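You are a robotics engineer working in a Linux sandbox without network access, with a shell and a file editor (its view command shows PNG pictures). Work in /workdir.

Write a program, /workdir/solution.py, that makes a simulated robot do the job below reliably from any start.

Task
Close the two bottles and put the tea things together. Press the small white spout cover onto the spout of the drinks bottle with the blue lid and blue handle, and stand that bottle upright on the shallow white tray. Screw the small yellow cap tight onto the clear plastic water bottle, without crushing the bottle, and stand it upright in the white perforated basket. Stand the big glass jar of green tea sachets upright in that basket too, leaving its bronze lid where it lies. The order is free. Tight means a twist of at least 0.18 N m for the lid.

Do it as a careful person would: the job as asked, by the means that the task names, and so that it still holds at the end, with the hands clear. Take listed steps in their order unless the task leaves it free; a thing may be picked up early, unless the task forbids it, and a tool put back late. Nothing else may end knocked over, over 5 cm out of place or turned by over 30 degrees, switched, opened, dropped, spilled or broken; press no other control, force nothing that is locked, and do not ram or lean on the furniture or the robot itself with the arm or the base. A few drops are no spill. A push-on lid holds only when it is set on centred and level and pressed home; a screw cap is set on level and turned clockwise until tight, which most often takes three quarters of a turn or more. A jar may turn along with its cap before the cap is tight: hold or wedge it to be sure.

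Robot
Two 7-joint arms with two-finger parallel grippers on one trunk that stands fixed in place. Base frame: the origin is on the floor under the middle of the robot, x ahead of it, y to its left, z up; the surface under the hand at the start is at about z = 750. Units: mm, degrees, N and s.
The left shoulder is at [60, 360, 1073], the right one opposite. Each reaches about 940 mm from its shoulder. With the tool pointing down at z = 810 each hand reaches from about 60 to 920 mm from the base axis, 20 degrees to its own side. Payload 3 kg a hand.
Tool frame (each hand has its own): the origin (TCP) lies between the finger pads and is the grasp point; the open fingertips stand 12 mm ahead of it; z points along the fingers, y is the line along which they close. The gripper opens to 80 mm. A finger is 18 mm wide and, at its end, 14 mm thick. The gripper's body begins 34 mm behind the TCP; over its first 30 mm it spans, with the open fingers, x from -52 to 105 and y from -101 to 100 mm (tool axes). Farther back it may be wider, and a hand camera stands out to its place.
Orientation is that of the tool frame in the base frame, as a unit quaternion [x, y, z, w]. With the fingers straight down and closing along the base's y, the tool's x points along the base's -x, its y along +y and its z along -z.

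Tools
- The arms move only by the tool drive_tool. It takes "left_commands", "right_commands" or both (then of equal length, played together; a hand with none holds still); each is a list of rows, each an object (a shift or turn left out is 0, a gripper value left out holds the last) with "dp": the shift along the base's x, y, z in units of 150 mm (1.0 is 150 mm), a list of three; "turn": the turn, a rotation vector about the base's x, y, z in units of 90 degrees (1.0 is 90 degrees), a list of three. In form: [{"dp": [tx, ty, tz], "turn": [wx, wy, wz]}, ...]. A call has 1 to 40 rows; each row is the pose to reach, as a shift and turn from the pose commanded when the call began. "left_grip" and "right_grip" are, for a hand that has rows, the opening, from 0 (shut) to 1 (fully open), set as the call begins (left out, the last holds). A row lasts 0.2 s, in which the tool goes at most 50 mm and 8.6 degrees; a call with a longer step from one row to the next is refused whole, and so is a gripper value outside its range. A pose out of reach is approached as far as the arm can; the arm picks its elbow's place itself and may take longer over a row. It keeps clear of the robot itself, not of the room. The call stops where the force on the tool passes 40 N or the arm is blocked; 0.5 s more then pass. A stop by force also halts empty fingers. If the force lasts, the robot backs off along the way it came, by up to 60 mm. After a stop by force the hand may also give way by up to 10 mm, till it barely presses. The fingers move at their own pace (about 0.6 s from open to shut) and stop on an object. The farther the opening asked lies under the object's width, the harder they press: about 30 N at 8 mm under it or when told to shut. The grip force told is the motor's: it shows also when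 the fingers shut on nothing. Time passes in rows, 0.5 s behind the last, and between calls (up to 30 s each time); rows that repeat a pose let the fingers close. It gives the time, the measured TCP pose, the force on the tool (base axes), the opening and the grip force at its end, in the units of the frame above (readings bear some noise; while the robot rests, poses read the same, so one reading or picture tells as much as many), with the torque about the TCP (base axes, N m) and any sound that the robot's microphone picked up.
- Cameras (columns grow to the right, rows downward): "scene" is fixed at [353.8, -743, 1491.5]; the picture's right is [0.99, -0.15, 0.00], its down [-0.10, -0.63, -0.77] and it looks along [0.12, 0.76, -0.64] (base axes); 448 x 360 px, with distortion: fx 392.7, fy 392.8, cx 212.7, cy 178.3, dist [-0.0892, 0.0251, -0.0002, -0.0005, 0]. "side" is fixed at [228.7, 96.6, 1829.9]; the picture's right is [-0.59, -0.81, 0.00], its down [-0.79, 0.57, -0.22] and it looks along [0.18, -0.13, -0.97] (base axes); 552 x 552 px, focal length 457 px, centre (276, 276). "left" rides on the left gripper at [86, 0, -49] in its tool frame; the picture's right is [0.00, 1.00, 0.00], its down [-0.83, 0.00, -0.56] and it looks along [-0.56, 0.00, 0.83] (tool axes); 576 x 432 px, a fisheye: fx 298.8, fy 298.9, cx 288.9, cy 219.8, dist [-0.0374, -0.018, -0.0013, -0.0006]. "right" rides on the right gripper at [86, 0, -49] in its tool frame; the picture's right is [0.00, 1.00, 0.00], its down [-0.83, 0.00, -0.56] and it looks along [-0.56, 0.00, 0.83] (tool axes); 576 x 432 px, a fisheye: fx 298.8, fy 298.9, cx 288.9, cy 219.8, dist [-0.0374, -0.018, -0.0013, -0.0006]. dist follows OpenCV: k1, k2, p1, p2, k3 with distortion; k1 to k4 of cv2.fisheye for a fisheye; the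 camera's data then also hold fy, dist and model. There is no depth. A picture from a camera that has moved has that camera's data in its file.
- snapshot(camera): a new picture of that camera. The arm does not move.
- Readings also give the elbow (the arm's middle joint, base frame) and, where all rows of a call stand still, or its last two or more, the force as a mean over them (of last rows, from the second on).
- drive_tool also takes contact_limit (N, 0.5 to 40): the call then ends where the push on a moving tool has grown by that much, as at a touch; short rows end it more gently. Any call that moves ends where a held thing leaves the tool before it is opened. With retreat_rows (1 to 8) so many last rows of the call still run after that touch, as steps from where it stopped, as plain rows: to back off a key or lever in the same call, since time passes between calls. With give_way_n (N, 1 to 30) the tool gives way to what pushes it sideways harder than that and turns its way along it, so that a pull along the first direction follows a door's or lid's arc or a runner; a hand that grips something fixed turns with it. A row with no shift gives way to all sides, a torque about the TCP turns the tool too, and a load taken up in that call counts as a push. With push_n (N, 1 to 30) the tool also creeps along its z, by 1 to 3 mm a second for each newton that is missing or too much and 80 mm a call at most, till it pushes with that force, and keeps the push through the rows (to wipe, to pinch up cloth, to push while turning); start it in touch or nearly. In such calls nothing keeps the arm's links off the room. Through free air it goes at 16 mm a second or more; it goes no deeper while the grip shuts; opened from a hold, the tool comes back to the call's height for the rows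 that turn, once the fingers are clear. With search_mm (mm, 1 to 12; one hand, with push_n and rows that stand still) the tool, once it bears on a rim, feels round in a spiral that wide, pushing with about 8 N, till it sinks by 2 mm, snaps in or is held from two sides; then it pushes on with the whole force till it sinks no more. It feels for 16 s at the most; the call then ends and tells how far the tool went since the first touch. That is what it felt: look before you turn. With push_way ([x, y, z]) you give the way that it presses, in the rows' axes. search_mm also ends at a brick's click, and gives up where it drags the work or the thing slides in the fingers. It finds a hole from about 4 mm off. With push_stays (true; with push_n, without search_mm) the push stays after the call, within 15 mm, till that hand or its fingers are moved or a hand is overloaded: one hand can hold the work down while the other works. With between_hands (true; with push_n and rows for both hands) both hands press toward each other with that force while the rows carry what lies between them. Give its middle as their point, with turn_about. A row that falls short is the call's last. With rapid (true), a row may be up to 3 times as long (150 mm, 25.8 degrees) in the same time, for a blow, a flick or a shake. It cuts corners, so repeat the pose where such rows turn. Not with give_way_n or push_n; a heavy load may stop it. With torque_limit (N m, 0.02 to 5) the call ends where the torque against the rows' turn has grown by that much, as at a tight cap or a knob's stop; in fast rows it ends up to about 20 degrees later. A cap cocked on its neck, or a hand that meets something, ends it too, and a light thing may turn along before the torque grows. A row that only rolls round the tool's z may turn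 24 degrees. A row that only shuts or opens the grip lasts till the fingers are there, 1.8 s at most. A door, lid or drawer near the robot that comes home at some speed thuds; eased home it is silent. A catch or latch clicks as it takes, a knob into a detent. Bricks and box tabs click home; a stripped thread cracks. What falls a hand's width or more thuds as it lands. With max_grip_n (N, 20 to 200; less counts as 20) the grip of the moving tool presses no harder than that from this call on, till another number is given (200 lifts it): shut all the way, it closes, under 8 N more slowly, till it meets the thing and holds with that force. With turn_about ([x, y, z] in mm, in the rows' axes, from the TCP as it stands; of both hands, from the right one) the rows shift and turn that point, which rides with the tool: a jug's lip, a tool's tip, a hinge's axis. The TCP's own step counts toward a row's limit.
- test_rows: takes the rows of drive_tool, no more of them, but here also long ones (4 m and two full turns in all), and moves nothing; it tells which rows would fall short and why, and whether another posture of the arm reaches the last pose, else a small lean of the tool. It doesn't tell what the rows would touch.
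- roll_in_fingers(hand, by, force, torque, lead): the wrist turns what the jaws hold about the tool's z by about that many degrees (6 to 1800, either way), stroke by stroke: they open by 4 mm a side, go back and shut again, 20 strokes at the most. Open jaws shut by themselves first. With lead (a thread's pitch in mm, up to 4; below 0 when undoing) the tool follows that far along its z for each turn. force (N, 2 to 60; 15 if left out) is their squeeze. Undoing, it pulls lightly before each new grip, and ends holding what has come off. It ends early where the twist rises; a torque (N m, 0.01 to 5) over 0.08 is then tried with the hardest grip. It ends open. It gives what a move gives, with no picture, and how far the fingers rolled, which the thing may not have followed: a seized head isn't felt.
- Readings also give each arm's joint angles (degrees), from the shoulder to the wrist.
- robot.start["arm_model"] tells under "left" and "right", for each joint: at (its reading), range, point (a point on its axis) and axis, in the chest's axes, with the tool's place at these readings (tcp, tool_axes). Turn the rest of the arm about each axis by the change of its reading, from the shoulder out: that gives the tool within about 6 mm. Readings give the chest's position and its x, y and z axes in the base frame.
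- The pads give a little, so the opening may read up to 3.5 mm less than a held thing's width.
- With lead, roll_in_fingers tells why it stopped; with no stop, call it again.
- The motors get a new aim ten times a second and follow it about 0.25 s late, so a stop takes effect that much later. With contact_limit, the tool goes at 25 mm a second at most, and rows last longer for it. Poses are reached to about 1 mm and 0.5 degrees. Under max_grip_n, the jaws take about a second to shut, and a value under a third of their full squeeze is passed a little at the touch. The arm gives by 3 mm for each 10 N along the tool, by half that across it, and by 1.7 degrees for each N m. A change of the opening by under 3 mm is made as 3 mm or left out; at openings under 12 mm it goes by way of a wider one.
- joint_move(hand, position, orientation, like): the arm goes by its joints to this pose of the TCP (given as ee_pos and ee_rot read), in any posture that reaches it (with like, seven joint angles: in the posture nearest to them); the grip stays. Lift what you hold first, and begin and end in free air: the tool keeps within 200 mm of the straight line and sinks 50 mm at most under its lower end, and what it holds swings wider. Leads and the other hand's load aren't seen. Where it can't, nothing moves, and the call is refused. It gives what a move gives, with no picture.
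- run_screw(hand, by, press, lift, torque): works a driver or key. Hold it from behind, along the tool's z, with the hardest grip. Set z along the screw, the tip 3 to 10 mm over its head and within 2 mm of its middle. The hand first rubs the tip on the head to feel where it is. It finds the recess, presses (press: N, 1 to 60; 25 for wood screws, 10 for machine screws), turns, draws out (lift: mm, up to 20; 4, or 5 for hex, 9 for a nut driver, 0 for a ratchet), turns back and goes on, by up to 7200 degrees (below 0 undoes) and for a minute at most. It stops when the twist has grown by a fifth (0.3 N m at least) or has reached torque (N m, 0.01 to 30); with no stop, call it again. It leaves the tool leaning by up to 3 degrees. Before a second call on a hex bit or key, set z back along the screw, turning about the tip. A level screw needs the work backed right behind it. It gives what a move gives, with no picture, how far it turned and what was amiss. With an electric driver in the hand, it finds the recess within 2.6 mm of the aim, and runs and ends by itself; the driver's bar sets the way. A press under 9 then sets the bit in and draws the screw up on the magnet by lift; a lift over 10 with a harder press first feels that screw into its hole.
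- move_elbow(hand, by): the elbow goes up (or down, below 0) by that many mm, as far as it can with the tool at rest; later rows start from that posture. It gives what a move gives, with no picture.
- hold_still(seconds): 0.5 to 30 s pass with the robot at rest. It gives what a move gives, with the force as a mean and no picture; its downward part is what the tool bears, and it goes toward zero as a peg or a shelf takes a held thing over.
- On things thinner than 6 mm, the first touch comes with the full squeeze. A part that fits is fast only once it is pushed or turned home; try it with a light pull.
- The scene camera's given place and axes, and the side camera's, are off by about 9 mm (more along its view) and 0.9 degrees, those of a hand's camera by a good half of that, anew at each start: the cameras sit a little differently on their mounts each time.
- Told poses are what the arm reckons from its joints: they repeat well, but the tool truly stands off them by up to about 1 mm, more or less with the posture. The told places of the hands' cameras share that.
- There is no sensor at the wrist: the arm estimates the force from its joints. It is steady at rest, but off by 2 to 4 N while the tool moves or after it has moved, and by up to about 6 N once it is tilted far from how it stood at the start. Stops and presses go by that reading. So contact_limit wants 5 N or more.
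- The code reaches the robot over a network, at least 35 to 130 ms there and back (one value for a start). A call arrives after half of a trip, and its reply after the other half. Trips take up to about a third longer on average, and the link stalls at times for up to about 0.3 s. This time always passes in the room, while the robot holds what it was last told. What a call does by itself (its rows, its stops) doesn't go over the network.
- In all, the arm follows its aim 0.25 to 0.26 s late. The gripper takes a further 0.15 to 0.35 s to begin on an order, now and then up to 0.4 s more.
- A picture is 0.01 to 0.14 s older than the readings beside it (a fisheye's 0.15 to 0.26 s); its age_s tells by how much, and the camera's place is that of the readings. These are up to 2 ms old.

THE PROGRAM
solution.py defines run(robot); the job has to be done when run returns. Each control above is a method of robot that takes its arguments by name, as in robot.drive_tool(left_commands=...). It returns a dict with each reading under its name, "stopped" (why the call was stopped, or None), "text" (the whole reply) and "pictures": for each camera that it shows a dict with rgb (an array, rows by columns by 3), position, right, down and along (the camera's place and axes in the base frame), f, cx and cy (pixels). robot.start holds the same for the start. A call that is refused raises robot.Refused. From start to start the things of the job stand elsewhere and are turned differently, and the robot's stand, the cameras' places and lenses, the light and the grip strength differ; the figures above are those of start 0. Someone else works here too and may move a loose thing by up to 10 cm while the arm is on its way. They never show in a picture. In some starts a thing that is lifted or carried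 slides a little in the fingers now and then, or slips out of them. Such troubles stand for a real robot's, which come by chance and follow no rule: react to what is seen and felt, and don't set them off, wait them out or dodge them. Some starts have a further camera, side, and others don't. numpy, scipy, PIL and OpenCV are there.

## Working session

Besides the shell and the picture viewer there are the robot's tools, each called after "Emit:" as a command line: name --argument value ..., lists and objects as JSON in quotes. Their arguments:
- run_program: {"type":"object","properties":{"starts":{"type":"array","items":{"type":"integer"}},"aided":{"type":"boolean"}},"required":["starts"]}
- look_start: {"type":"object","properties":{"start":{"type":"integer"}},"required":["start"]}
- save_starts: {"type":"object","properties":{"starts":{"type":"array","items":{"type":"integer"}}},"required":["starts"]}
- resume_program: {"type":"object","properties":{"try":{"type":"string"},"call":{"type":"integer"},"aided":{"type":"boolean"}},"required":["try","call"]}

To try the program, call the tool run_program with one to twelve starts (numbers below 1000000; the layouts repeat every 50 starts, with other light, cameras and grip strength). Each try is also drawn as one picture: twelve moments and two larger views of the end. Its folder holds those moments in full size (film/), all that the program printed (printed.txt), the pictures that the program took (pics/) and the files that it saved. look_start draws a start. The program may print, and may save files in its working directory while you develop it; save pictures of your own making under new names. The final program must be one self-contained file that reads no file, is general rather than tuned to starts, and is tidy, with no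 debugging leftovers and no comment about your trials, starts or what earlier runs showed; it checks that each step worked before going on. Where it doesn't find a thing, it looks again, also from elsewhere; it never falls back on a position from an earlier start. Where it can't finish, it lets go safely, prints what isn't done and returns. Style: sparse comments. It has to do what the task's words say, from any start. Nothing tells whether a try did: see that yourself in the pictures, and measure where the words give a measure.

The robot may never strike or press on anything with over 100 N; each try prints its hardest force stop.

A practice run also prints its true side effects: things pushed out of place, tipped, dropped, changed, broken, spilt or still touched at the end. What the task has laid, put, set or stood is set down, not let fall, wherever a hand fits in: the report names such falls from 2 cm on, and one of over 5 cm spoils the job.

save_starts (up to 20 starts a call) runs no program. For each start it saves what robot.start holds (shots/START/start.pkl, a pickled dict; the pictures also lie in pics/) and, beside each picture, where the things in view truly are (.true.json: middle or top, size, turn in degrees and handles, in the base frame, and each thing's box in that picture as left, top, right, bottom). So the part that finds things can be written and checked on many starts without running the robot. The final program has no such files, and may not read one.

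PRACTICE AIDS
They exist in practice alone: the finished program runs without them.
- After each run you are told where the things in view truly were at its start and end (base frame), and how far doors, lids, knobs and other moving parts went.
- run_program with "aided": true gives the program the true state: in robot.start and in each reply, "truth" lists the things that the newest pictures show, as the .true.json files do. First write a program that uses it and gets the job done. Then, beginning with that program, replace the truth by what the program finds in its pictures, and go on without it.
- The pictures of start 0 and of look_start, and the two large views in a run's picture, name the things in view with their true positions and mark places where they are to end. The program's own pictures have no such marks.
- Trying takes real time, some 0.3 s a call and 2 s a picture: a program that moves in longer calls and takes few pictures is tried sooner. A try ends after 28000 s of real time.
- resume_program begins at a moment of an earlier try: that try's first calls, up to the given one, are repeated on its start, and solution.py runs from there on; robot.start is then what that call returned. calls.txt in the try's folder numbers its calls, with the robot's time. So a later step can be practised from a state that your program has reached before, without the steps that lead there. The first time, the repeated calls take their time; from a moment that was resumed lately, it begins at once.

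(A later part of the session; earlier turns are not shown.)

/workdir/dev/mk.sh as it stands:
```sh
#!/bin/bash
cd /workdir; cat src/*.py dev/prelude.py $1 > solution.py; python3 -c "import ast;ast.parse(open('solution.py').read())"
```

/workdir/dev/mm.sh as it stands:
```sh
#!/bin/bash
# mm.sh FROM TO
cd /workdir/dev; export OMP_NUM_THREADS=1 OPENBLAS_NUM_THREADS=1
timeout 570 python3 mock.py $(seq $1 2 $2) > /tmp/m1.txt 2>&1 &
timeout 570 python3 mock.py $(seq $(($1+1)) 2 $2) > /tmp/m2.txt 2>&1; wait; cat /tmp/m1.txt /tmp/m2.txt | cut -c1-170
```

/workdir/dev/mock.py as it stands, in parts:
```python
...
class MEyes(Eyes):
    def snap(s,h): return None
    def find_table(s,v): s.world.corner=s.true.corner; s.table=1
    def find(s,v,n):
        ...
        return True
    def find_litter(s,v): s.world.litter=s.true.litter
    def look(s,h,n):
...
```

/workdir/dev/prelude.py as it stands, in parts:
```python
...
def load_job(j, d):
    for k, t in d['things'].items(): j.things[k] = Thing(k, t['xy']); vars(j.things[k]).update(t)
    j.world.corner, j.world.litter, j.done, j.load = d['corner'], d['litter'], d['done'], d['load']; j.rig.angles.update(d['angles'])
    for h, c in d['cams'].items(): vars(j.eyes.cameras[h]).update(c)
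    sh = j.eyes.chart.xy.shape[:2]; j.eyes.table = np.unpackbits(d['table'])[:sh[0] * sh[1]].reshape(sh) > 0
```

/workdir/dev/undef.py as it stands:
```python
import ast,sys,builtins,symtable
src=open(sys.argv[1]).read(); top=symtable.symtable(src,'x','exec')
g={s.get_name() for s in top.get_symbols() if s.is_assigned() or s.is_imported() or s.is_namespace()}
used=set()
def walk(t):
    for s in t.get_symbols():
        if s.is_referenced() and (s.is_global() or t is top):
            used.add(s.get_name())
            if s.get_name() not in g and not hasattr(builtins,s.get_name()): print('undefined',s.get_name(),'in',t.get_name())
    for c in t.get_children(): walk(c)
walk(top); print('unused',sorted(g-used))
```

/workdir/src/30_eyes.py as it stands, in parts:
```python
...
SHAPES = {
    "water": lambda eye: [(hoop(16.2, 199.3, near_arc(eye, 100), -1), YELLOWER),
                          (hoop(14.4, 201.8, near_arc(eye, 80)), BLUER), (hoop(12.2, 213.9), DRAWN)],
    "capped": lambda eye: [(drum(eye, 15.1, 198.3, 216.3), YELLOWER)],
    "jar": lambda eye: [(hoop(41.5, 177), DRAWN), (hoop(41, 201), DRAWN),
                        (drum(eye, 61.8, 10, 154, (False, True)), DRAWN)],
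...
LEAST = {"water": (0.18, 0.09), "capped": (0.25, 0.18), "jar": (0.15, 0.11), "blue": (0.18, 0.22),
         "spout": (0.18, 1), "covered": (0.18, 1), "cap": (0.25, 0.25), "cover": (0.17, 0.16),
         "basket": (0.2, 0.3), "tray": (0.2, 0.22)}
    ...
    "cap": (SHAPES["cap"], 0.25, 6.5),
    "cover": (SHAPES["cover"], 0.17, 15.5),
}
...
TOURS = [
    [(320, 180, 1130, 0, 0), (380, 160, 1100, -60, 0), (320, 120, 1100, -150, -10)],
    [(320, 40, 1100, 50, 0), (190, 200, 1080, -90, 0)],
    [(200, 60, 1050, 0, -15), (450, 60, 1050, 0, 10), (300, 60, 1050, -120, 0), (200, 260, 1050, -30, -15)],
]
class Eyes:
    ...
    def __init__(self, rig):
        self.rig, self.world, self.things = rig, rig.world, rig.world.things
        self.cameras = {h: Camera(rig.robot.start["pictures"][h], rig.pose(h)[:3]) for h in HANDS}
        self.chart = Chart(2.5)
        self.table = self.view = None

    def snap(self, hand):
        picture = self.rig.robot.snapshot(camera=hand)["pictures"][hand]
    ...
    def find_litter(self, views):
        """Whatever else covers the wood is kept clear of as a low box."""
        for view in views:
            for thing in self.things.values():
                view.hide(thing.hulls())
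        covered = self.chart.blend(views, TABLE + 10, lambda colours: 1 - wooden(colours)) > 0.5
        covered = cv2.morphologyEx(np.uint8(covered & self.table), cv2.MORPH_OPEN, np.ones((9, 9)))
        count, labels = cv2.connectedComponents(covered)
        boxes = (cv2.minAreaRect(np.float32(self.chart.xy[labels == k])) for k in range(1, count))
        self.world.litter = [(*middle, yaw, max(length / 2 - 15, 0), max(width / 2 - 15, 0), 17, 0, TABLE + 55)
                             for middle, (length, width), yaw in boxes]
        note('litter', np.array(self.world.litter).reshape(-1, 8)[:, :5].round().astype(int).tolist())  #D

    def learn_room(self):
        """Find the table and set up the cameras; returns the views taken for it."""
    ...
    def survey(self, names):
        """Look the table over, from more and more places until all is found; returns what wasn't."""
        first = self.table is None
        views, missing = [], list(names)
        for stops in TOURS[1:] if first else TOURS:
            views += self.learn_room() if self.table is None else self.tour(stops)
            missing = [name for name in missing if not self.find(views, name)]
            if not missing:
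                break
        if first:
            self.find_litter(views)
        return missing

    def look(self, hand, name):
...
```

```bash
cd /workdir && python3 - <<'E'
p='src/30_eyes.py'; s=open(p).read()
def rep(a,b,n=1):
    global s
    assert s.count(a)==n,(a,s.count(a)); s=s.replace(a,b)
rep('"covered": (0.18, 1), "cap": (0.25, 0.25), "cover": (0.17, 0.16)','"covered": (0.13, 1), "cap": (0.25, 0.25), "cover": (0.17, 0.19)')
rep('"cover": (SHAPES["cover"], 0.17, 15.5)','"cover": (SHAPES["cover"], 0.19, 15.5)')
rep('''        self.table = self.view = None
''','''        self.table = self.view = None
        self.mapped = False
''')
rep('''        first = self.table is None
        views, missing = [], list(names)
        for stops in TOURS[1:] if first else TOURS:
''','''        views, missing = [], list(names)
        for stops in TOURS[1:] if self.table is None else TOURS:
''')
rep('''        if first:
            self.find_litter(views)
        return missing
''','''        if not self.mapped:
            covered = self.find_litter(views)
            if not missing:
                self.mapped, self.table = True, self.table & ~covered
        return missing
''')
rep('''        """Whatever else covers the wood is kept clear of as a low box."""''','''        """Whatever else covers the wood is kept clear of as a low box; returns the cells that it covers."""''')
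rep('''.round().astype(int).tolist())  #D
''','''.round().astype(int).tolist())  #D
        return cv2.dilate(covered, np.ones((5, 5))) > 0
''')
open(p,'w').write(s)
p='dev/mock.py'; s=open(p).read()
rep("def find_litter(s,v): s.world.litter=s.true.litter","def find_litter(s,v): s.world.litter=s.true.litter; return np.zeros(1,bool)")
rep("s.table=1","s.table=np.ones(1,bool)")
open(p,'w').write(s)
p='dev/prelude.py'; s=open(p).read()
rep("j.eyes.table = np.unpackbits","j.eyes.mapped = True; j.eyes.table = np.unpackbits")
open(p,'w').write(s)
E
dev/mk.sh dev/e16.py; python3 dev/undef.py solution.py; dev/mm.sh 6 9
```

```text
unused ['_time', 'load_job', 'run']
6 calls 172 room 10 feel take fetch | drift 127 let_go set_down transfer  16s
8 calls 167 room 28 feel take fetch | drift 39 seat press_cover run  12s
7 calls 166 room 19 glide carry transfer | drift 19 seat screw_cap run  13s
9 calls 184 room 16 feel take transfer | drift 169 let_go set_down transfer  19s
```

```bash
cd /workdir; ls; ls src dev; wc -l src/*.py; cat dev/mk.sh; cat dev/e16.py; ls runs | tail -15
```

```text
dev
pics
runs
shots
solution.py
src
start0
view
dev:
base.py
c1.py
c2.py
c3.py
c4.py
c5.py
c6.py
cal.py
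data.py
e1.py
e10.py
e11.py
e12.py
e13.py
e14.py
e15.py
e16.py
e17.py
e2.py
e3.py
e4.py
e5.py
e6.py
e7.py
e8.py
e9.py
empty.py
kin.py
l1.py
l2.py
l3.py
l4.py
l5.py
l6.py
l7.py
l8.py
lg.sh
looks.py
meas.py
mk.sh
mm.sh
mock.py
mont.py
off.py
p1.py
p2.py
p3.py
p4.py
p5.py
p6.py
plan0.py
prelude.py
r1.py
r2.py
r3.py
r4.py
r5.py
rep.py
setup0.py
shapes.py
show.py
summ.py
t1.py
t2.py
t3.py
t4.py
teyes.py
undef.py
v1.py
v2.py
v3.py
v4.py
vis0.py

src:
10_geom.py
20_rig.py
25_view.py
27_outline.py
28_calib.py
30_eyes.py
40_job.py
  292 src/10_geom.py
  303 src/20_rig.py
   90 src/25_view.py
   88 src/27_outline.py
   71 src/28_calib.py
  331 src/30_eyes.py
  570 src/40_job.py
 1745 total
#!/bin/bash
cd /workdir; cat src/*.py dev/prelude.py $1 > solution.py; python3 -c "import ast;ast.parse(open('solution.py').read())"


def run(robot):
    """The whole job, but the cap and the cover are let fall until they land other than upright."""
    rng = np.random.default_rng(int(sum(robot.start['left_ee_pos']) * 10))
    robot = Rec(robot); job = Job(robot); rig = job.rig
    fell, fetch = Counter(), job.fetch
    def dropping(h, n):
        fetch(h, n)
        if fell[n] < 3 and not fell[n, 'over']:
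            fell[n] += 1
            spots, spare = job.world.free_spots(50); spot = spots[(np.linalg.norm(spots - (560, 50), axis=1) - 3 * spare + rng.uniform(0, 60, len(spots))).argmin()]
            for lean in (-70, -55, -40, 0):
                for az in rng.permutation(HEADINGS) * SIDE[h]:
                    p = make_pose(spot, TABLE + (45 if n == 'cover' else rng.uniform(70, 130)), az, lean)
                    if rig.rate(h, p[None], 60)[0] < 3:
                        with suppress(Setback):
                            rig.travel(h, p); rig.grip(h, 60); note('DROP', n, p); raise StopIteration
    def fetch2(h, n):
        try: dropping(h, n)
        except StopIteration: raise Setback('dropped on purpose')
    job.fetch = fetch2
    up = job.stand_up
    def stand(n): fell[n, 'over'] = 1; up(n)
    job.stand_up = stand
    job.run()
021_start22
022_start53
022_start55
022_start58
022_start64
022_start70
022_start74
023_start19
024_start19
025_start55
025_start58
025_start64
026_start56
026_start62
026_start68
```

```bash
cd /workdir; cat src/10_geom.py src/20_rig.py
```

```text
"""Close the two bottles and put the tea things together. Units: mm, degrees, N.

A hand pose is [x, y, z, heading, lean]: the tool leans from straight down toward
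its heading, so the line along which the fingers close always stays level.
"""
from collections import Counter
from contextlib import contextmanager, suppress
from itertools import combinations, islice, product

import cv2
import numpy as np
from scipy.optimize import least_squares
from scipy.sparse import csr_matrix
from scipy.sparse.csgraph import dijkstra
from scipy.spatial import cKDTree
from scipy.spatial.transform import Rotation

TABLE = 750.0
HANDS = ("left", "right")
SIDE = {"left": 1, "right": -1}
OTHER = {"left": "right", "right": "left"}
UP = np.array([0.0, 0, 1, 0, 0])
HOVER = 60.0

# Upright things as stacks of (radius, height of the top).
ROUND = {
    "water": [(33, 145), (26, 170), (17, 216)],
    "jar": [(63, 162), (51, 175), (42, 200)],
    "blue": [(43, 172), (20, 194)],
    "cap": [(16, 13)],
    "cover": [(12, 31)],
}
# Open containers as (length, width, height of the rim, height of the floor).
BOXES = {"basket": (287, 199, 81, 3), "tray": (170, 110, 22, 4)}
# How far up its axis a thing is taken when it lies on its side.
WAIST = {"water": 210.0, "blue": 188.0, "cap": 6.5, "cover": 15.5}
PARTS = {"water": "cap", "blue": "cover"}
JAR_RIM = 39.0
MOUTH_Z = 213.0
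LID_Z, SPOUT_Z = 171.0, 193.0
SPOUT = (2.7, -7.3)

# Room to leave for the clutter round the work area, from the table's near left corner:
# (x from, x to, y from, y to, height of the underside, height of the top).
CLUTTER = [
    (355, 900, -105, 300, 0, 155),
    (520, 900, -102, 300, 0, 290),
    (610, 900, -125, 300, 0, 290),
    (375, 900, -10, 300, 0, 545),
    (355, 730, -115, 300, 510, 565),
    (660, 900, -460, -125, 0, 125),
    (280, 900, -1300, -880, 0, 160),
    (290, 900, -1300, -880, 0, 420),
    (845, 1000, -1500, 500, 0, 1000),
]


class Setback(Exception):
    """A step didn't go as planned and has to be tried afresh."""


def unit(v):
    return v / np.linalg.norm(v, axis=-1, keepdims=True)


def heading(angle):
    a = np.radians(angle)
    return np.stack([np.cos(a), np.sin(a)], -1)


def bearing(xy):
    return np.degrees(np.arctan2(xy[1], xy[0]))


def turned(xy, angle):
    c, s = np.moveaxis(heading(angle), -1, 0)
    x, y = np.moveaxis(np.asarray(xy, float), -1, 0)
    return np.stack([c * x - s * y, s * x + c * y], -1)


def wrap(angle, period=360.0):
    return (angle + period / 2) % period - period / 2


def tool_axes(pose):
    ca, sa = np.moveaxis(heading(pose[..., 3]), -1, 0)
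    ct, st = np.moveaxis(heading(pose[..., 4]), -1, 0)
    rows = [[-ca * ct, -sa, ca * st], [-sa * ct, ca, sa * st], [-st, 0 * st, -ct]]
    return np.stack([np.stack(r, -1) for r in rows], -2)


def make_pose(xy, z, az, lean=0.0):
    xy = np.asarray(xy, float)
    return np.stack(np.broadcast_arrays(xy[..., 0], xy[..., 1], z, az, lean), -1).astype(float)


def at_height(xy, z):
    return make_pose(xy, z, 0)[..., :3]


def mesh(*axes):
    return np.stack(np.meshgrid(*axes, indexing="ij"), -1).reshape(-1, len(axes)).astype(float)


def sample_path(points, step, turn):
    out = []
    for a, b in zip(points[:-1], points[1:]):
        n = max(1, int(np.ceil(max(np.linalg.norm((b - a)[:3]) / step, np.linalg.norm((b - a)[3:]) / turn))))
        out.extend(a + (b - a) * k / n for k in range(1, n + 1))
    return np.array(out)


# Balls (x, y, z, radius) that cover the hand, in the tool frame.
HAND_BALLS = np.array(
    [(0, y, z, r) for y in (-80, -40, 0, 40, 80) for z, r in ((-56, 25), (-86, 30))]
    + [(91, 0, -65, 21), (55, 0, -80, 12), (-40, 0, -60, 21), (0, 0, -132, 48)]
    + [(x, y, -135, 26) for x in (-20, 20) for y in (-70, 70)], float)


def finger_balls(gap):
    return np.array([(0, s * (gap / 2 + y), z, r) for s in (-1, 1) for y, z, r in ((7, 3, 10), (16, -21, 13))])


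def place_balls(poses, balls):
    return poses[..., None, :3] + np.einsum("...ij,bj->...bi", tool_axes(poses), balls[:, :3])


class Arm:
    """Kinematics of one arm and balls that cover its links."""

    def __init__(self, model, chest):
        self.rest = np.radians(model["at"])
        self.low, self.high = np.radians(model["range"]).T
        self.points = np.array(model["point"], float) + chest
        self.axes = unit(np.array(model["axis"], float))
        self.tcp = np.array(model["tcp"], float) + chest
        self.tool = Rotation.from_matrix(np.array(model["tool_axes"]).T).as_matrix()
        self.cross = np.cross(np.eye(3), self.axes[:, None])
        shoulder, _, upper, elbow, wrist = self.points[:5]
        hinge, inward = (a * np.sign(-a[1] * shoulder[1]) for a in self.axes[[3, 5]])
        fore = self.axes[4] * np.sign(self.axes[4] @ (wrist - elbow))
        balls = [(2, shoulder + (upper - shoulder) * k, 66) for k in (0.3, 0.55, 0.8)]
        balls += [(3, elbow + hinge * k, 62) for k in (-55, 0, 55)]
        balls += [(4, wrist - fore * k + inward * s, r) for k, s, r in
                  ((300, 0, 62), (240, 0, 62), (180, 45, 52), (125, 88, 36), (70, 88, 38), (0, 70, 60))]
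        balls += [(5, wrist, 58)]
        balls += [(5, self.tcp - self.tool[:, 2] * k, r) for k, r in ((255, 50), (215, 54), (170, 48))]
        balls += [(6, self.tcp + self.tool @ b[:3], b[3]) for b in HAND_BALLS]
        self.link, self.centres, self.radii = (np.array(c) for c in zip(*balls))

    def frames(self, q):
        d = (q - self.rest)[..., None, None]
        joint = np.eye(3) + np.sin(d) * self.cross + (1 - np.cos(d)) * (self.cross @ self.cross)
        rot, shift = np.empty(joint.shape), np.empty(joint.shape[:-1])
        r, t = np.eye(3), np.zeros(3)
        for i, p in enumerate(self.points):
            j = joint[..., i, :, :]
            t = t + (r @ (p - j @ p)[..., None])[..., 0]
            r = r @ j
            rot[..., i, :, :], shift[..., i, :] = r, t
        return rot, shift

    def balls(self, q):
        rot, shift = self.frames(q)
        return (rot[..., self.link, :, :] @ self.centres[..., None])[..., 0] + shift[..., self.link, :]

    def solve(self, poses, q, rounds=12):
        """Joint angles near q for each pose, and how far each falls short."""
        goal = tool_axes(poses)
        q = np.array(np.broadcast_to(q, (len(poses), 7)))
        for k in range(rounds + 1):
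            rot, shift = self.frames(q)
            tcp = rot[:, 6] @ self.tcp + shift[:, 6]
            twist = Rotation.from_matrix(goal @ (rot[:, 6] @ self.tool).transpose(0, 2, 1)).as_rotvec()
            error = np.c_[poses[:, :3] - tcp, 300 * twist]
            short = np.linalg.norm(error, axis=1)
            if k == rounds or short.max() < 0.5:
                return q, short
            axes = (rot @ self.axes[..., None])[..., 0]
            points = (rot @ self.points[..., None])[..., 0] + shift
            jac = np.concatenate([np.cross(axes, tcp[:, None] - points), 300 * axes], 2)
            eased = jac * np.clip(np.minimum(q - self.low, self.high - q) / 0.25, 0.05, 1)[..., None]
            error *= np.minimum(1, 120 / (short + 1e-9))[:, None]
            step = eased @ np.linalg.solve(jac.transpose(0, 2, 1) @ eased + 400 * np.eye(6), error[..., None])
            q = np.clip(q + step[..., 0], self.low, self.high)

    def strain(self, q):
        """0 for an easy posture, 1 at full stretch or at a joint's end."""
        spare = np.degrees(np.minimum(q - self.low, self.high - q)).min(-1)
        return np.maximum(np.clip((60 - np.degrees(q[..., 3])) / 28, 0, 2), np.clip((24 - spare) / 20, 0, 2))


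class Thing:
    """Where something stands; `grip` is the point it is taken by, from its axis.

    A tilt of 180 is upside down. At 90 it lies with its waist at xy and its top toward yaw.
    """

    def __init__(self, name, xy, yaw=0.0, foot=TABLE, grip=(0.0, 0.0), closed=False, tilt=0):
        self.name, self.yaw, self.foot, self.closed, self.tilt = name, float(yaw), float(foot), closed, tilt
        self.xy, self.grip = np.array(xy, float), np.array(grip, float)

    def pose(self):
        if self.tilt == 90:
            return make_pose(self.xy, self.foot + ROUND[self.name][0][0], self.yaw, -90)
        return make_pose(self.xy, self.foot, self.yaw)

    def columns(self):
        """Upright cylinders (x, y, radius, top) round the thing."""
        if self.tilt == 90:
            radii, tops = np.array(ROUND[self.name], float).T
            inset = np.minimum(radii, np.diff(tops, prepend=0) / 2)
            out = [(z, 0, r, radii[0] + r) for r, low, high in zip(radii, np.r_[0, tops[:-1]] + inset, tops - inset)
                   for z in np.linspace(low, high, 4)]
            out += [(z, y, 28, 45) for z, y in mesh((60, 115), (-55, 55)) if self.name == "blue"]
            return [(*self.xy + turned((z - WAIST[self.name], y), self.yaw), r, self.foot + h) for z, y, r, h in out]
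        out = [(*self.xy, r, self.foot + h) for r, h in ROUND[self.name]]
        if self.name == "blue":
            out.append((*(self.xy + 64 * heading(self.yaw)), 22, self.foot + 155))
        return out

    def hulls(self):
        """Corners of convex bodies that enclose the thing."""
        if self.name in BOXES:
            length, width, height, _ = BOXES[self.name]
            rings = [(self.xy + turned(mesh((-1, 1), (-1, 1)) * (length / 2 + 5, width / 2 + 5), self.yaw), TABLE + height)]
        else:
            rings = [((x, y) + (r + 6) * heading(np.arange(0, 360, 30)), top) for x, y, r, top in self.columns()]
        return [np.r_[at_height(ring, self.foot), at_height(ring, top + 3)] for ring, top in rings]

    def local(self, xy):
        return turned(np.asarray(xy) - self.xy, -self.yaw)

    def contains(self, xy, radius=0.0):
        return bool((np.abs(self.local(xy)) < np.array(BOXES[self.name][:2]) / 2 - radius).all())


class Solids:
    """Upright rounded boxes: (x, y, yaw, half length, half width, rounding, bottom, top)."""

    def __init__(self, rows):
        rows = np.array(rows, float).reshape(-1, 8)
        self.x, self.y, yaw, self.hx, self.hy, self.rounding, self.bottom, self.top = rows.T
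        self.cos, self.sin = heading(yaw).T

    def plan_distance(self, xy):
        dx, dy = xy[..., :1] - self.x, xy[..., 1:2] - self.y
        u = np.abs(self.cos * dx + self.sin * dy) - self.hx
        v = np.abs(self.cos * dy - self.sin * dx) - self.hy
        return np.hypot(np.maximum(u, 0), np.maximum(v, 0)) + np.minimum(np.maximum(u, v), 0) - self.rounding

    def gap(self, centres, radii):
        """Least distance from each set of balls to the solids."""
        d = self.plan_distance(centres)
        h = np.maximum(centres[..., 2:] - self.top, self.bottom - centres[..., 2:])
        dist = np.hypot(np.maximum(d, 0), np.maximum(h, 0)) + np.minimum(np.maximum(d, h), 0)
        return (dist.min(-1) - radii).min(-1)


class World:
    """What is known of the table and the things on it."""

    def __init__(self):
        self.things = {}
        self.corner = None
        self.litter = []

    def solids(self, without=(), extra=()):
        rows = []
        for t in [t for t in self.things.values() if t.name not in without] + list(extra):
            if t.name in BOXES:
                length, width, height, _ = BOXES[t.name]
                rows.append((*t.xy, t.yaw, length / 2 - 15, width / 2 - 15, 15, 0, TABLE + height))
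            else:
                rows += [(x, y, 0, 0, 0, r, 0, top) for x, y, r, top in t.columns()]
        return Solids(rows + self.litter + self.clutter())

    def clutter(self):
        cx, cy = self.corner
        return [(cx + (x0 + x1) / 2, cy + (y0 + y1) / 2, 0, (x1 - x0) / 2, (y1 - y0) / 2, 0, TABLE + z0, TABLE + z1)
                for x0, x1, y0, y1, z0, z1 in CLUTTER]

    def floor(self, xy):
        """The height of what a thing at this place stands on."""
        return TABLE + sum(BOXES[box][3] for box in BOXES if box in self.things and self.things[box].contains(xy))

    def free_spots(self, radius, without=(), step=25):
        """Places on the bare table with room for a thing of this radius, and the room to spare."""
        cx, cy = self.corner
        spots = mesh(np.arange(cx + radius + 40, cx + 640, step), np.arange(cy - 850, cy - radius - 50, step))
        spare = self.solids(without).plan_distance(spots).min(-1) - radius
        return spots[spare > 20], spare[spare > 20]


CELL = 12.0
CELLS = mesh(np.arange(170, 1070, CELL), np.arange(-620, 560, CELL))
LINKS = cKDTree(CELLS).query_pairs(2.3 * CELL, output_type="ndarray").T


def cheapest_path(toll, start, goal):
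    """A smooth line over the cells from start to goal for the least toll."""
    a, b = LINKS
    weights = np.linalg.norm(CELLS[a] - CELLS[b], axis=1) * (toll[a] + toll[b]) / 2
    first, last = (np.linalg.norm(CELLS - p, axis=1).argmin() for p in (start, goal))
    graph = csr_matrix((weights, (a, b)), (len(CELLS),) * 2)
    cost, toward = dijkstra(graph, directed=False, indices=last, return_predecessors=True)
    cells = [first]
    while cells[-1] != last:
        cells.append(toward[cells[-1]])
    xy = np.r_[[start], CELLS[cells[1:-1]].reshape(-1, 2), [goal]]
    xy = np.stack([np.interp(np.arange(0, len(xy) - 0.9, 0.5), np.arange(len(xy)), c) for c in xy.T], 1)
    for _ in range(8):
        xy[1:-1] = (xy[:-2] + 2 * xy[1:-1] + xy[2:]) / 4
    return xy, cost[first]


class Rig:
    """Moves the arms, keeping them clear of the known things and of each other."""

    MARGIN = 10.0

    def __init__(self, robot, world):
        self.robot, self.world = robot, world
        self.state, self.heard, self.tried = robot.start, "", []
        self.rng = np.random.default_rng(0)
        chest = np.array(robot.start["chest position"], float)
        self.arms = {h: Arm(robot.start["arm_model"][h], chest) for h in HANDS}
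        self.angles = {h: np.zeros(2) for h in HANDS}
        self.home = {h: make_pose((430, 250 * SIDE[h]), 1130, 0) for h in HANDS}
        self.parked = {h: make_pose((260, 530 * SIDE[h]), 1150, 0) for h in HANDS}
        self.home_q = {h: self.follow(h, [self.home[h]])[0][-1] for h in HANDS}

    def pose(self, hand):
        axes = Rotation.from_quat(self.state[hand + "_ee_rot"]).as_matrix()
        angles = np.degrees(np.arctan2([-axes[0, 1], -axes[2, 0]], [axes[1, 1], -axes[2, 2]]))
        return np.r_[self.state[hand + "_ee_pos"], self.angles[hand] + wrap(angles - self.angles[hand])]

    def joints(self, hand):
        return np.radians(self.state[hand + "_joint angles"])

    def gap(self, hand):
        return self.state[hand + "_finger_gap"]

    def force(self, hand):
        return np.array(self.state[hand + "_wrist_force"], float)

    def twist(self, hand):
        return self.state[hand + "_moment"][2]

    def call(self, control, **args):
        try:
            self.state = getattr(self.robot, control)(**args)
        except self.robot.Refused as refusal:
            raise Setback(f"{control} was refused: {refusal}") from refusal
        self.heard += " ".join(line for line in self.state["text"].splitlines() if line.startswith("heard"))
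        for hand in HANDS:
            self.angles[hand] = self.pose(hand)[3:]
        return self.state

    def drive(self, hand, poses, gap=None, **options):
        """Play the poses as rows; returns why it stopped, or None."""
        poses = np.asarray(poses, float)
        while len(poses):
            now = self.pose(hand)
            n = min(36, np.argmax(np.r_[np.linalg.norm(poses[:, 3:] - now[3:], axis=1), 999] > 150))
            back = Rotation.from_quat(self.state[hand + "_ee_rot"]).inv()
            turns = (Rotation.from_matrix(tool_axes(poses[:n])) * back).as_rotvec(degrees=True)
            rows = np.c_[(poses[:n, :3] - now[:3]) / 150, turns / 90]
            rows = np.r_[np.linspace(0, rows[0], int(np.linalg.norm(turns[0]) / 8) + 2)[1:-1], rows]
            args = {hand + "_commands": [{"dp": row[:3].tolist(), "turn": row[3:].tolist()} for row in rows]}
            if gap is not None:
                args[hand + "_grip"] = float(np.clip(gap / 80, 0, 1))
            stopped = self.call("drive_tool", **args, **options)["stopped"]
            if stopped:
                return stopped
            poses = poses[n:]
        return None

    def stay(self, hand, rows, gap=None, **options):
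        args = {} if gap is None else {hand + "_grip": float(np.clip(gap / 80, 0, 1))}
        return self.call("drive_tool", **{hand + "_commands": [{"dp": [0, 0, 0]}] * rows}, **args, **options)

    def grip(self, hand, gap, **options):
        self.stay(hand, 5, gap, **options)
        return self.gap(hand)

    def move(self, hand, points, gap=None, step=40.0, turn=7.5, within=2.0):
        """Go through the points in free air, and make up what the last one is missed by."""
        points = list(np.atleast_2d(points))
        for _ in range(4):
            path = sample_path([self.pose(hand)] + points, step, turn)
            stopped = self.drive(hand, np.r_[path, path[-1:]], gap)
            if stopped:
                raise Setback(f"the {hand} arm was stopped on its way: {stopped}")
            points = points[-1:]
            miss = self.pose(hand) - points[0]
            if np.linalg.norm(miss[:3]) < within and np.abs(miss[3:]).max() < 1.0:
                return
        if np.linalg.norm(miss[:3]) > 6 or np.abs(miss[3:]).max() > 3:
            raise Setback(f"the {hand} arm fell short")

    def feel(self, hand, goal, limit=7.0, step=5.0):
        """Move slowly; True if something was touched before the goal."""
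        path = sample_path([self.pose(hand), goal], step, 4)
        return bool(self.drive(hand, path, contact_limit=limit))

    def follow(self, hand, points, start=None, q=None, limit=1.0):
        """The postures that the arm would pass through, the poses, and whether all are in reach."""
        arm = self.arms[hand]
        path = sample_path([self.pose(hand) if start is None else start] + list(points), 30, 10)
        q, out, ok = self.joints(hand) if q is None else q, [], True
        for pose in path:
            q, short = arm.solve(pose[None], q)
            out.append(q[0])
            ok = ok and short[0] < 2 and arm.strain(q[0]) < limit
            if not ok:
                break
        return np.array(out), path[:len(out)], ok

    def postures(self, hand, poses):
        """The posture for each pose as reached from home, and its strain."""
        arm, q, home = self.arms[hand], self.home_q[hand], self.home[hand]
        for k in np.linspace(0.125, 1, 8):
            between = home + (poses - home) * [k, k, k, min(1, 1.5 * k), k * k]
            q, short = arm.solve(between, q, 3 if k < 1 else 10)
        return q, np.where(short < 2, arm.strain(q), 9.0)

    def clearance(self, hand, q, poses, gap, target=None, solids=None, other=None):
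        """Room round the arm in each posture; the fingers may come near the target."""
        arm, mate = self.arms[hand], self.arms[OTHER[hand]]
        balls, fingers = arm.balls(q), finger_balls(gap)
        solids = solids or self.world.solids([target])
        room = np.minimum(solids.gap(balls, arm.radii), (balls[..., 2] - arm.radii).min(-1) - TABLE + 4)
        room = np.minimum(room, solids.gap(place_balls(poses, fingers), fingers[:, 3]) + 4)
        if target in self.world.things:
            own = Solids([(x, y, 0, 0, 0, r, 0, top) for x, y, r, top in self.world.things[target].columns()])
            room = np.minimum(room, own.gap(balls, arm.radii) + 12)
        theirs = mate.balls(self.joints(OTHER[hand]) if other is None else other)
        between = np.linalg.norm(balls[..., None, :] - theirs, axis=-1) - arm.radii[:, None] - mate.radii
        return np.minimum(room, between.min((-1, -2)) - 5)

    def rate(self, hand, poses, gap, rise=60.0, **context):
        """Cost of working at each pose and coming at it from above; inf where that can't be done."""
        arm, above = self.arms[hand], poses + UP * np.reshape(rise, (-1, 1))
        q, strain = self.postures(hand, poses)
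        cost = np.zeros(len(poses))
        for used, pose in self.tried:
            cost += 1.5 * (used == hand) * (np.abs(poses - pose) < (20, 20, 20, 25, 15)).all(1)
        ok = strain < 0.9
        if ok.any():
            q, poses, above, strain = q[ok], poses[ok], above[ok], strain[ok]
            room = self.clearance(hand, q, poses, gap, **context)
            for higher in ((poses + above) / 2, above):
                q, short = arm.solve(higher, q)
                strain = np.maximum(strain, np.where(short < 2, arm.strain(q), 9))
                room = np.minimum(room, self.clearance(hand, q, higher, gap, **context))
            cost[ok] += np.where((strain < 0.9) & (room > self.MARGIN),
                                 3 * strain ** 2 + 3 * np.clip(1 - (room - self.MARGIN) / 30, 0, 1) ** 2, np.inf)
        return np.where(ok, cost, np.inf)

    def routes(self, hand, start, goal):
        """Ways from start to goal, the plain ones first."""
        yield [goal]
        for z in (max(start[2], goal[2]), 1020, 1070, 1130):
            a, b = (np.r_[p[:2], max(z, p[2]), p[3:]] for p in (start, goal))
            yield [a, b, goal]
        yield [a, self.home[hand], b, goal]
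        rng, detours = self.rng, []
        for _ in range(300):
            a, b = (p + UP * rng.uniform(0, 60) + np.r_[-rng.uniform(0, 130) * tool_axes(p)[:, 2], 0, 0]
                    * (p[2] < 1120) for p in (start, goal))
            x, y, z, turn, lean = rng.uniform((330, 0, 950, -0.3, -0.5), (620, 520, 1160, 1.3, 1))
            hub = make_pose((x, y * SIDE[hand]), z, start[3] + np.clip(turn, 0, 1) * (goal[3] - start[3]),
                            max(lean, 0) * (start[4] + goal[4]))
            detours.append([a, hub, b, goal] if rng.random() < 0.7 else [hub, goal])
        yield from sorted(detours, key=lambda route: np.linalg.norm(np.diff([start] + route, axis=0), axis=1).sum())

    def drift(self, hand, q, pose):
        """How far the shoulder and wrist are turned from their usual posture for this pose."""
        return np.degrees(np.abs(q - self.postures(hand, pose[None])[0][0]))[[0, 2, 4]].max()

    def best_route(self, hand, goal, width, onward=(), target=None):
        """A clear route after which the onward poses can be reached, and the drift that it ends with."""
        start = self.pose(hand)
        here = self.clearance(hand, self.joints(hand), start, width)
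        allowed = max(45, self.drift(hand, self.joints(hand), start) + 10)
        best = (-np.inf, None, np.inf)
        for count, route in enumerate(self.routes(hand, start, goal)):
            if best[0] >= -count / 15:
                break
            q, path, ok = self.follow(hand, route, limit=np.inf)
            if not ok:
                continue
            room = self.clearance(hand, q, path, width)
            away = [np.linalg.norm((path - p) * [1, 1, 1, 2, 2], axis=1) for p in (start, goal)]
            wanted = np.minimum(30, np.minimum(here - 2 + away[0] / 5, max(room[-1], self.MARGIN) - 3 + away[1] / 5))
            later_q, later, ok = self.follow(hand, [*onward] or [goal], goal, q[-1], 1.1)
            later_room = self.clearance(hand, later_q, later, width, target).min()
            if ok and (room > min(here - 2, 4)).all() and later_room > 2:
                drift = self.drift(hand, q[-1], goal)
                strain = self.arms[hand].strain(np.r_[q, later_q]).max()
                score = min(0, (room - wanted).min(), later_room - self.MARGIN) - max(0, drift - allowed) / 5
                score -= 20 * (strain > 1) * strain
                best = max(best, (score, route, drift), key=lambda option: option[0])
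        return best[1:]

    def travel(self, hand, goal, gap=None, **context):
        route = self.best_route(hand, goal, max(self.gap(hand), gap or 0), **context)[0]
        if route is None:
            raise Setback(f"there is no clear way for the {hand} hand")
        self.move(hand, route, gap)

    def unwind(self, hand):
        """Undo the drift of the shoulder where the upper arm is upright, so that the tool stays put."""
        pose = make_pose((560, 130 * SIDE[hand]), 1130, 0)
        self.travel(hand, pose)
        self.call("move_elbow", hand=hand, by=400)
        usual = self.postures(hand, pose[None])[0][0]
        balls = self.arms[hand].balls(np.linspace(self.joints(hand), usual, 12))[:, -len(HAND_BALLS):]
        note('unwind', np.degrees(self.joints(hand)), np.abs(balls - balls[0]).max())  #D
        if np.abs(balls - balls[0]).max() < 45:
            self.call("joint_move", hand=hand, position=pose[:3].tolist(), orientation=[0, 1, 0, 0],
                      like=np.degrees(usual).tolist())

    def sidestep(self, hand):
        """Make a short clear move toward an easier posture."""
        start, width, options = self.pose(hand), self.gap(hand), []
        least = min(self.clearance(hand, self.joints(hand), start, width) - 2, self.MARGIN)
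        for shift in self.rng.uniform((-130, -130, 0, -40, -30), (130, 130, 90, 40, 30), (150, 5)):
            q, path, ok = self.follow(hand, [start + shift], limit=np.inf)
            room = self.clearance(hand, q, path, width)
            if ok and room.min() > least:
                unease = 60 * self.arms[hand].strain(q[-1]) + self.drift(hand, q[-1], path[-1]) + abs(path[-1, 4])
                options.append((unease - min(room[-1], 60), path[-1]))
        if options:
            self.move(hand, min(options, key=lambda option: option[0])[1])

    def park(self, hand):
        if np.abs(self.pose(hand) - self.parked[hand]).max() < 10:
            return
        for _ in range(4):
            route, drift = self.best_route(hand, self.parked[hand], self.gap(hand))
            if route is not None:
                break
            note('SIDESTEP', hand, self.pose(hand))  #D
            self.sidestep(hand)
        if drift > 40:
            with suppress(Setback):
                self.unwind(hand)
        self.travel(hand, self.parked[hand])

    def carry_route(self, hand, name, start, goal, q=None, limit=1.1):
        """A low way for the held thing, round tall things and over flat ones, and its cost."""
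        thing, solids = self.world.things[name], self.world.solids([name])
        columns = np.array(thing.columns())[[0, -1] if name == "blue" else [0]]
        offsets = turned(columns[:, :2] - start[:2], -start[3])
        height = solids.top - TABLE
        low = height < 100

        def assess(xy):
            gone, left = (np.linalg.norm(xy - p[:2], axis=1) for p in (start, goal))
            share = np.clip(1.4 * gone / (gone + left + 1e-9) - 0.2, 0, 1)
            az, lean = (start[3:] + (goal[3:] - start[3:]) * share[:, None]).T
            beside = np.min([solids.plan_distance(xy + turned(o, az)) - c[2] for o, c in zip(offsets, columns)], 0)
            lift = np.where((beside < 18) & low, height + 24, 19).max(1)
            poses = make_pose(xy, start[2] - (thing.foot - TABLE), az, lean)
            balls = place_balls(poses + UP * lift[:, None], HAND_BALLS)
            return poses, lift, np.minimum(beside[:, ~low].min(1), solids.gap(balls, HAND_BALLS[:, 3]))

        ends = np.array([start[:2], goal[:2]])
        least = min(12, assess(ends)[2].min() - 2)
        poses, lift, room = assess(CELLS)
        wrist = poses[:, :2] - 250 * np.sin(np.radians(poses[:, 4:])) * heading(poses[:, 3])
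        reach = np.linalg.norm(wrist - self.arms[hand].points[0, :2], axis=1)
        off_table = np.maximum(self.world.corner[0] + 50 - CELLS[:, 0], 0)
        toll = 1 + lift / 40 + 12 * np.clip(1 - room / 40, 0, 1) ** 2 + 500 * (room < least)
        toll += (np.maximum(np.abs(reach - 490) - 240, 0) + off_table) / 5
        xy, cost = cheapest_path(toll, *ends)
        poses, lift, room = assess(xy)
        along = np.r_[0, np.linalg.norm(np.diff(xy, axis=0), axis=1).cumsum()]
        poses[:, 2] += (lift - 1.5 * np.maximum(np.abs(along[:, None] - along) - 12, 0)).max(1)
        qs, path, ok = self.follow(hand, [*poses[:-1:3], goal, goal + UP * HOVER], start, q, limit)
        if ok and room.min() > least - 1 and self.clearance(hand, qs, path, 30, solids=solids).min() > 6:
            return poses, cost + 3 * self.drift(hand, qs[-1], path[-1])
        return None, np.inf

    def glide(self, hand, poses, speed=16.0):
        """Follow the poses smoothly, speeding up and slowing down gently."""
        poses = np.r_[[self.pose(hand)], poses]
        along = np.r_[0, np.linalg.norm(np.diff(poses, axis=0) * [1, 1, 1, 4, 4], axis=1).cumsum()]
        marks, v = [0.0], 0.0
        while marks[-1] < along[-1]:
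            v = min(speed, v + 4, np.sqrt(8 * (along[-1] - marks[-1])) + 1)
            marks.append(min(marks[-1] + v, along[-1]))
        return self.drive(hand, np.stack([np.interp(marks[1:] + marks[-1:], along, c) for c in poses.T], 1))
```

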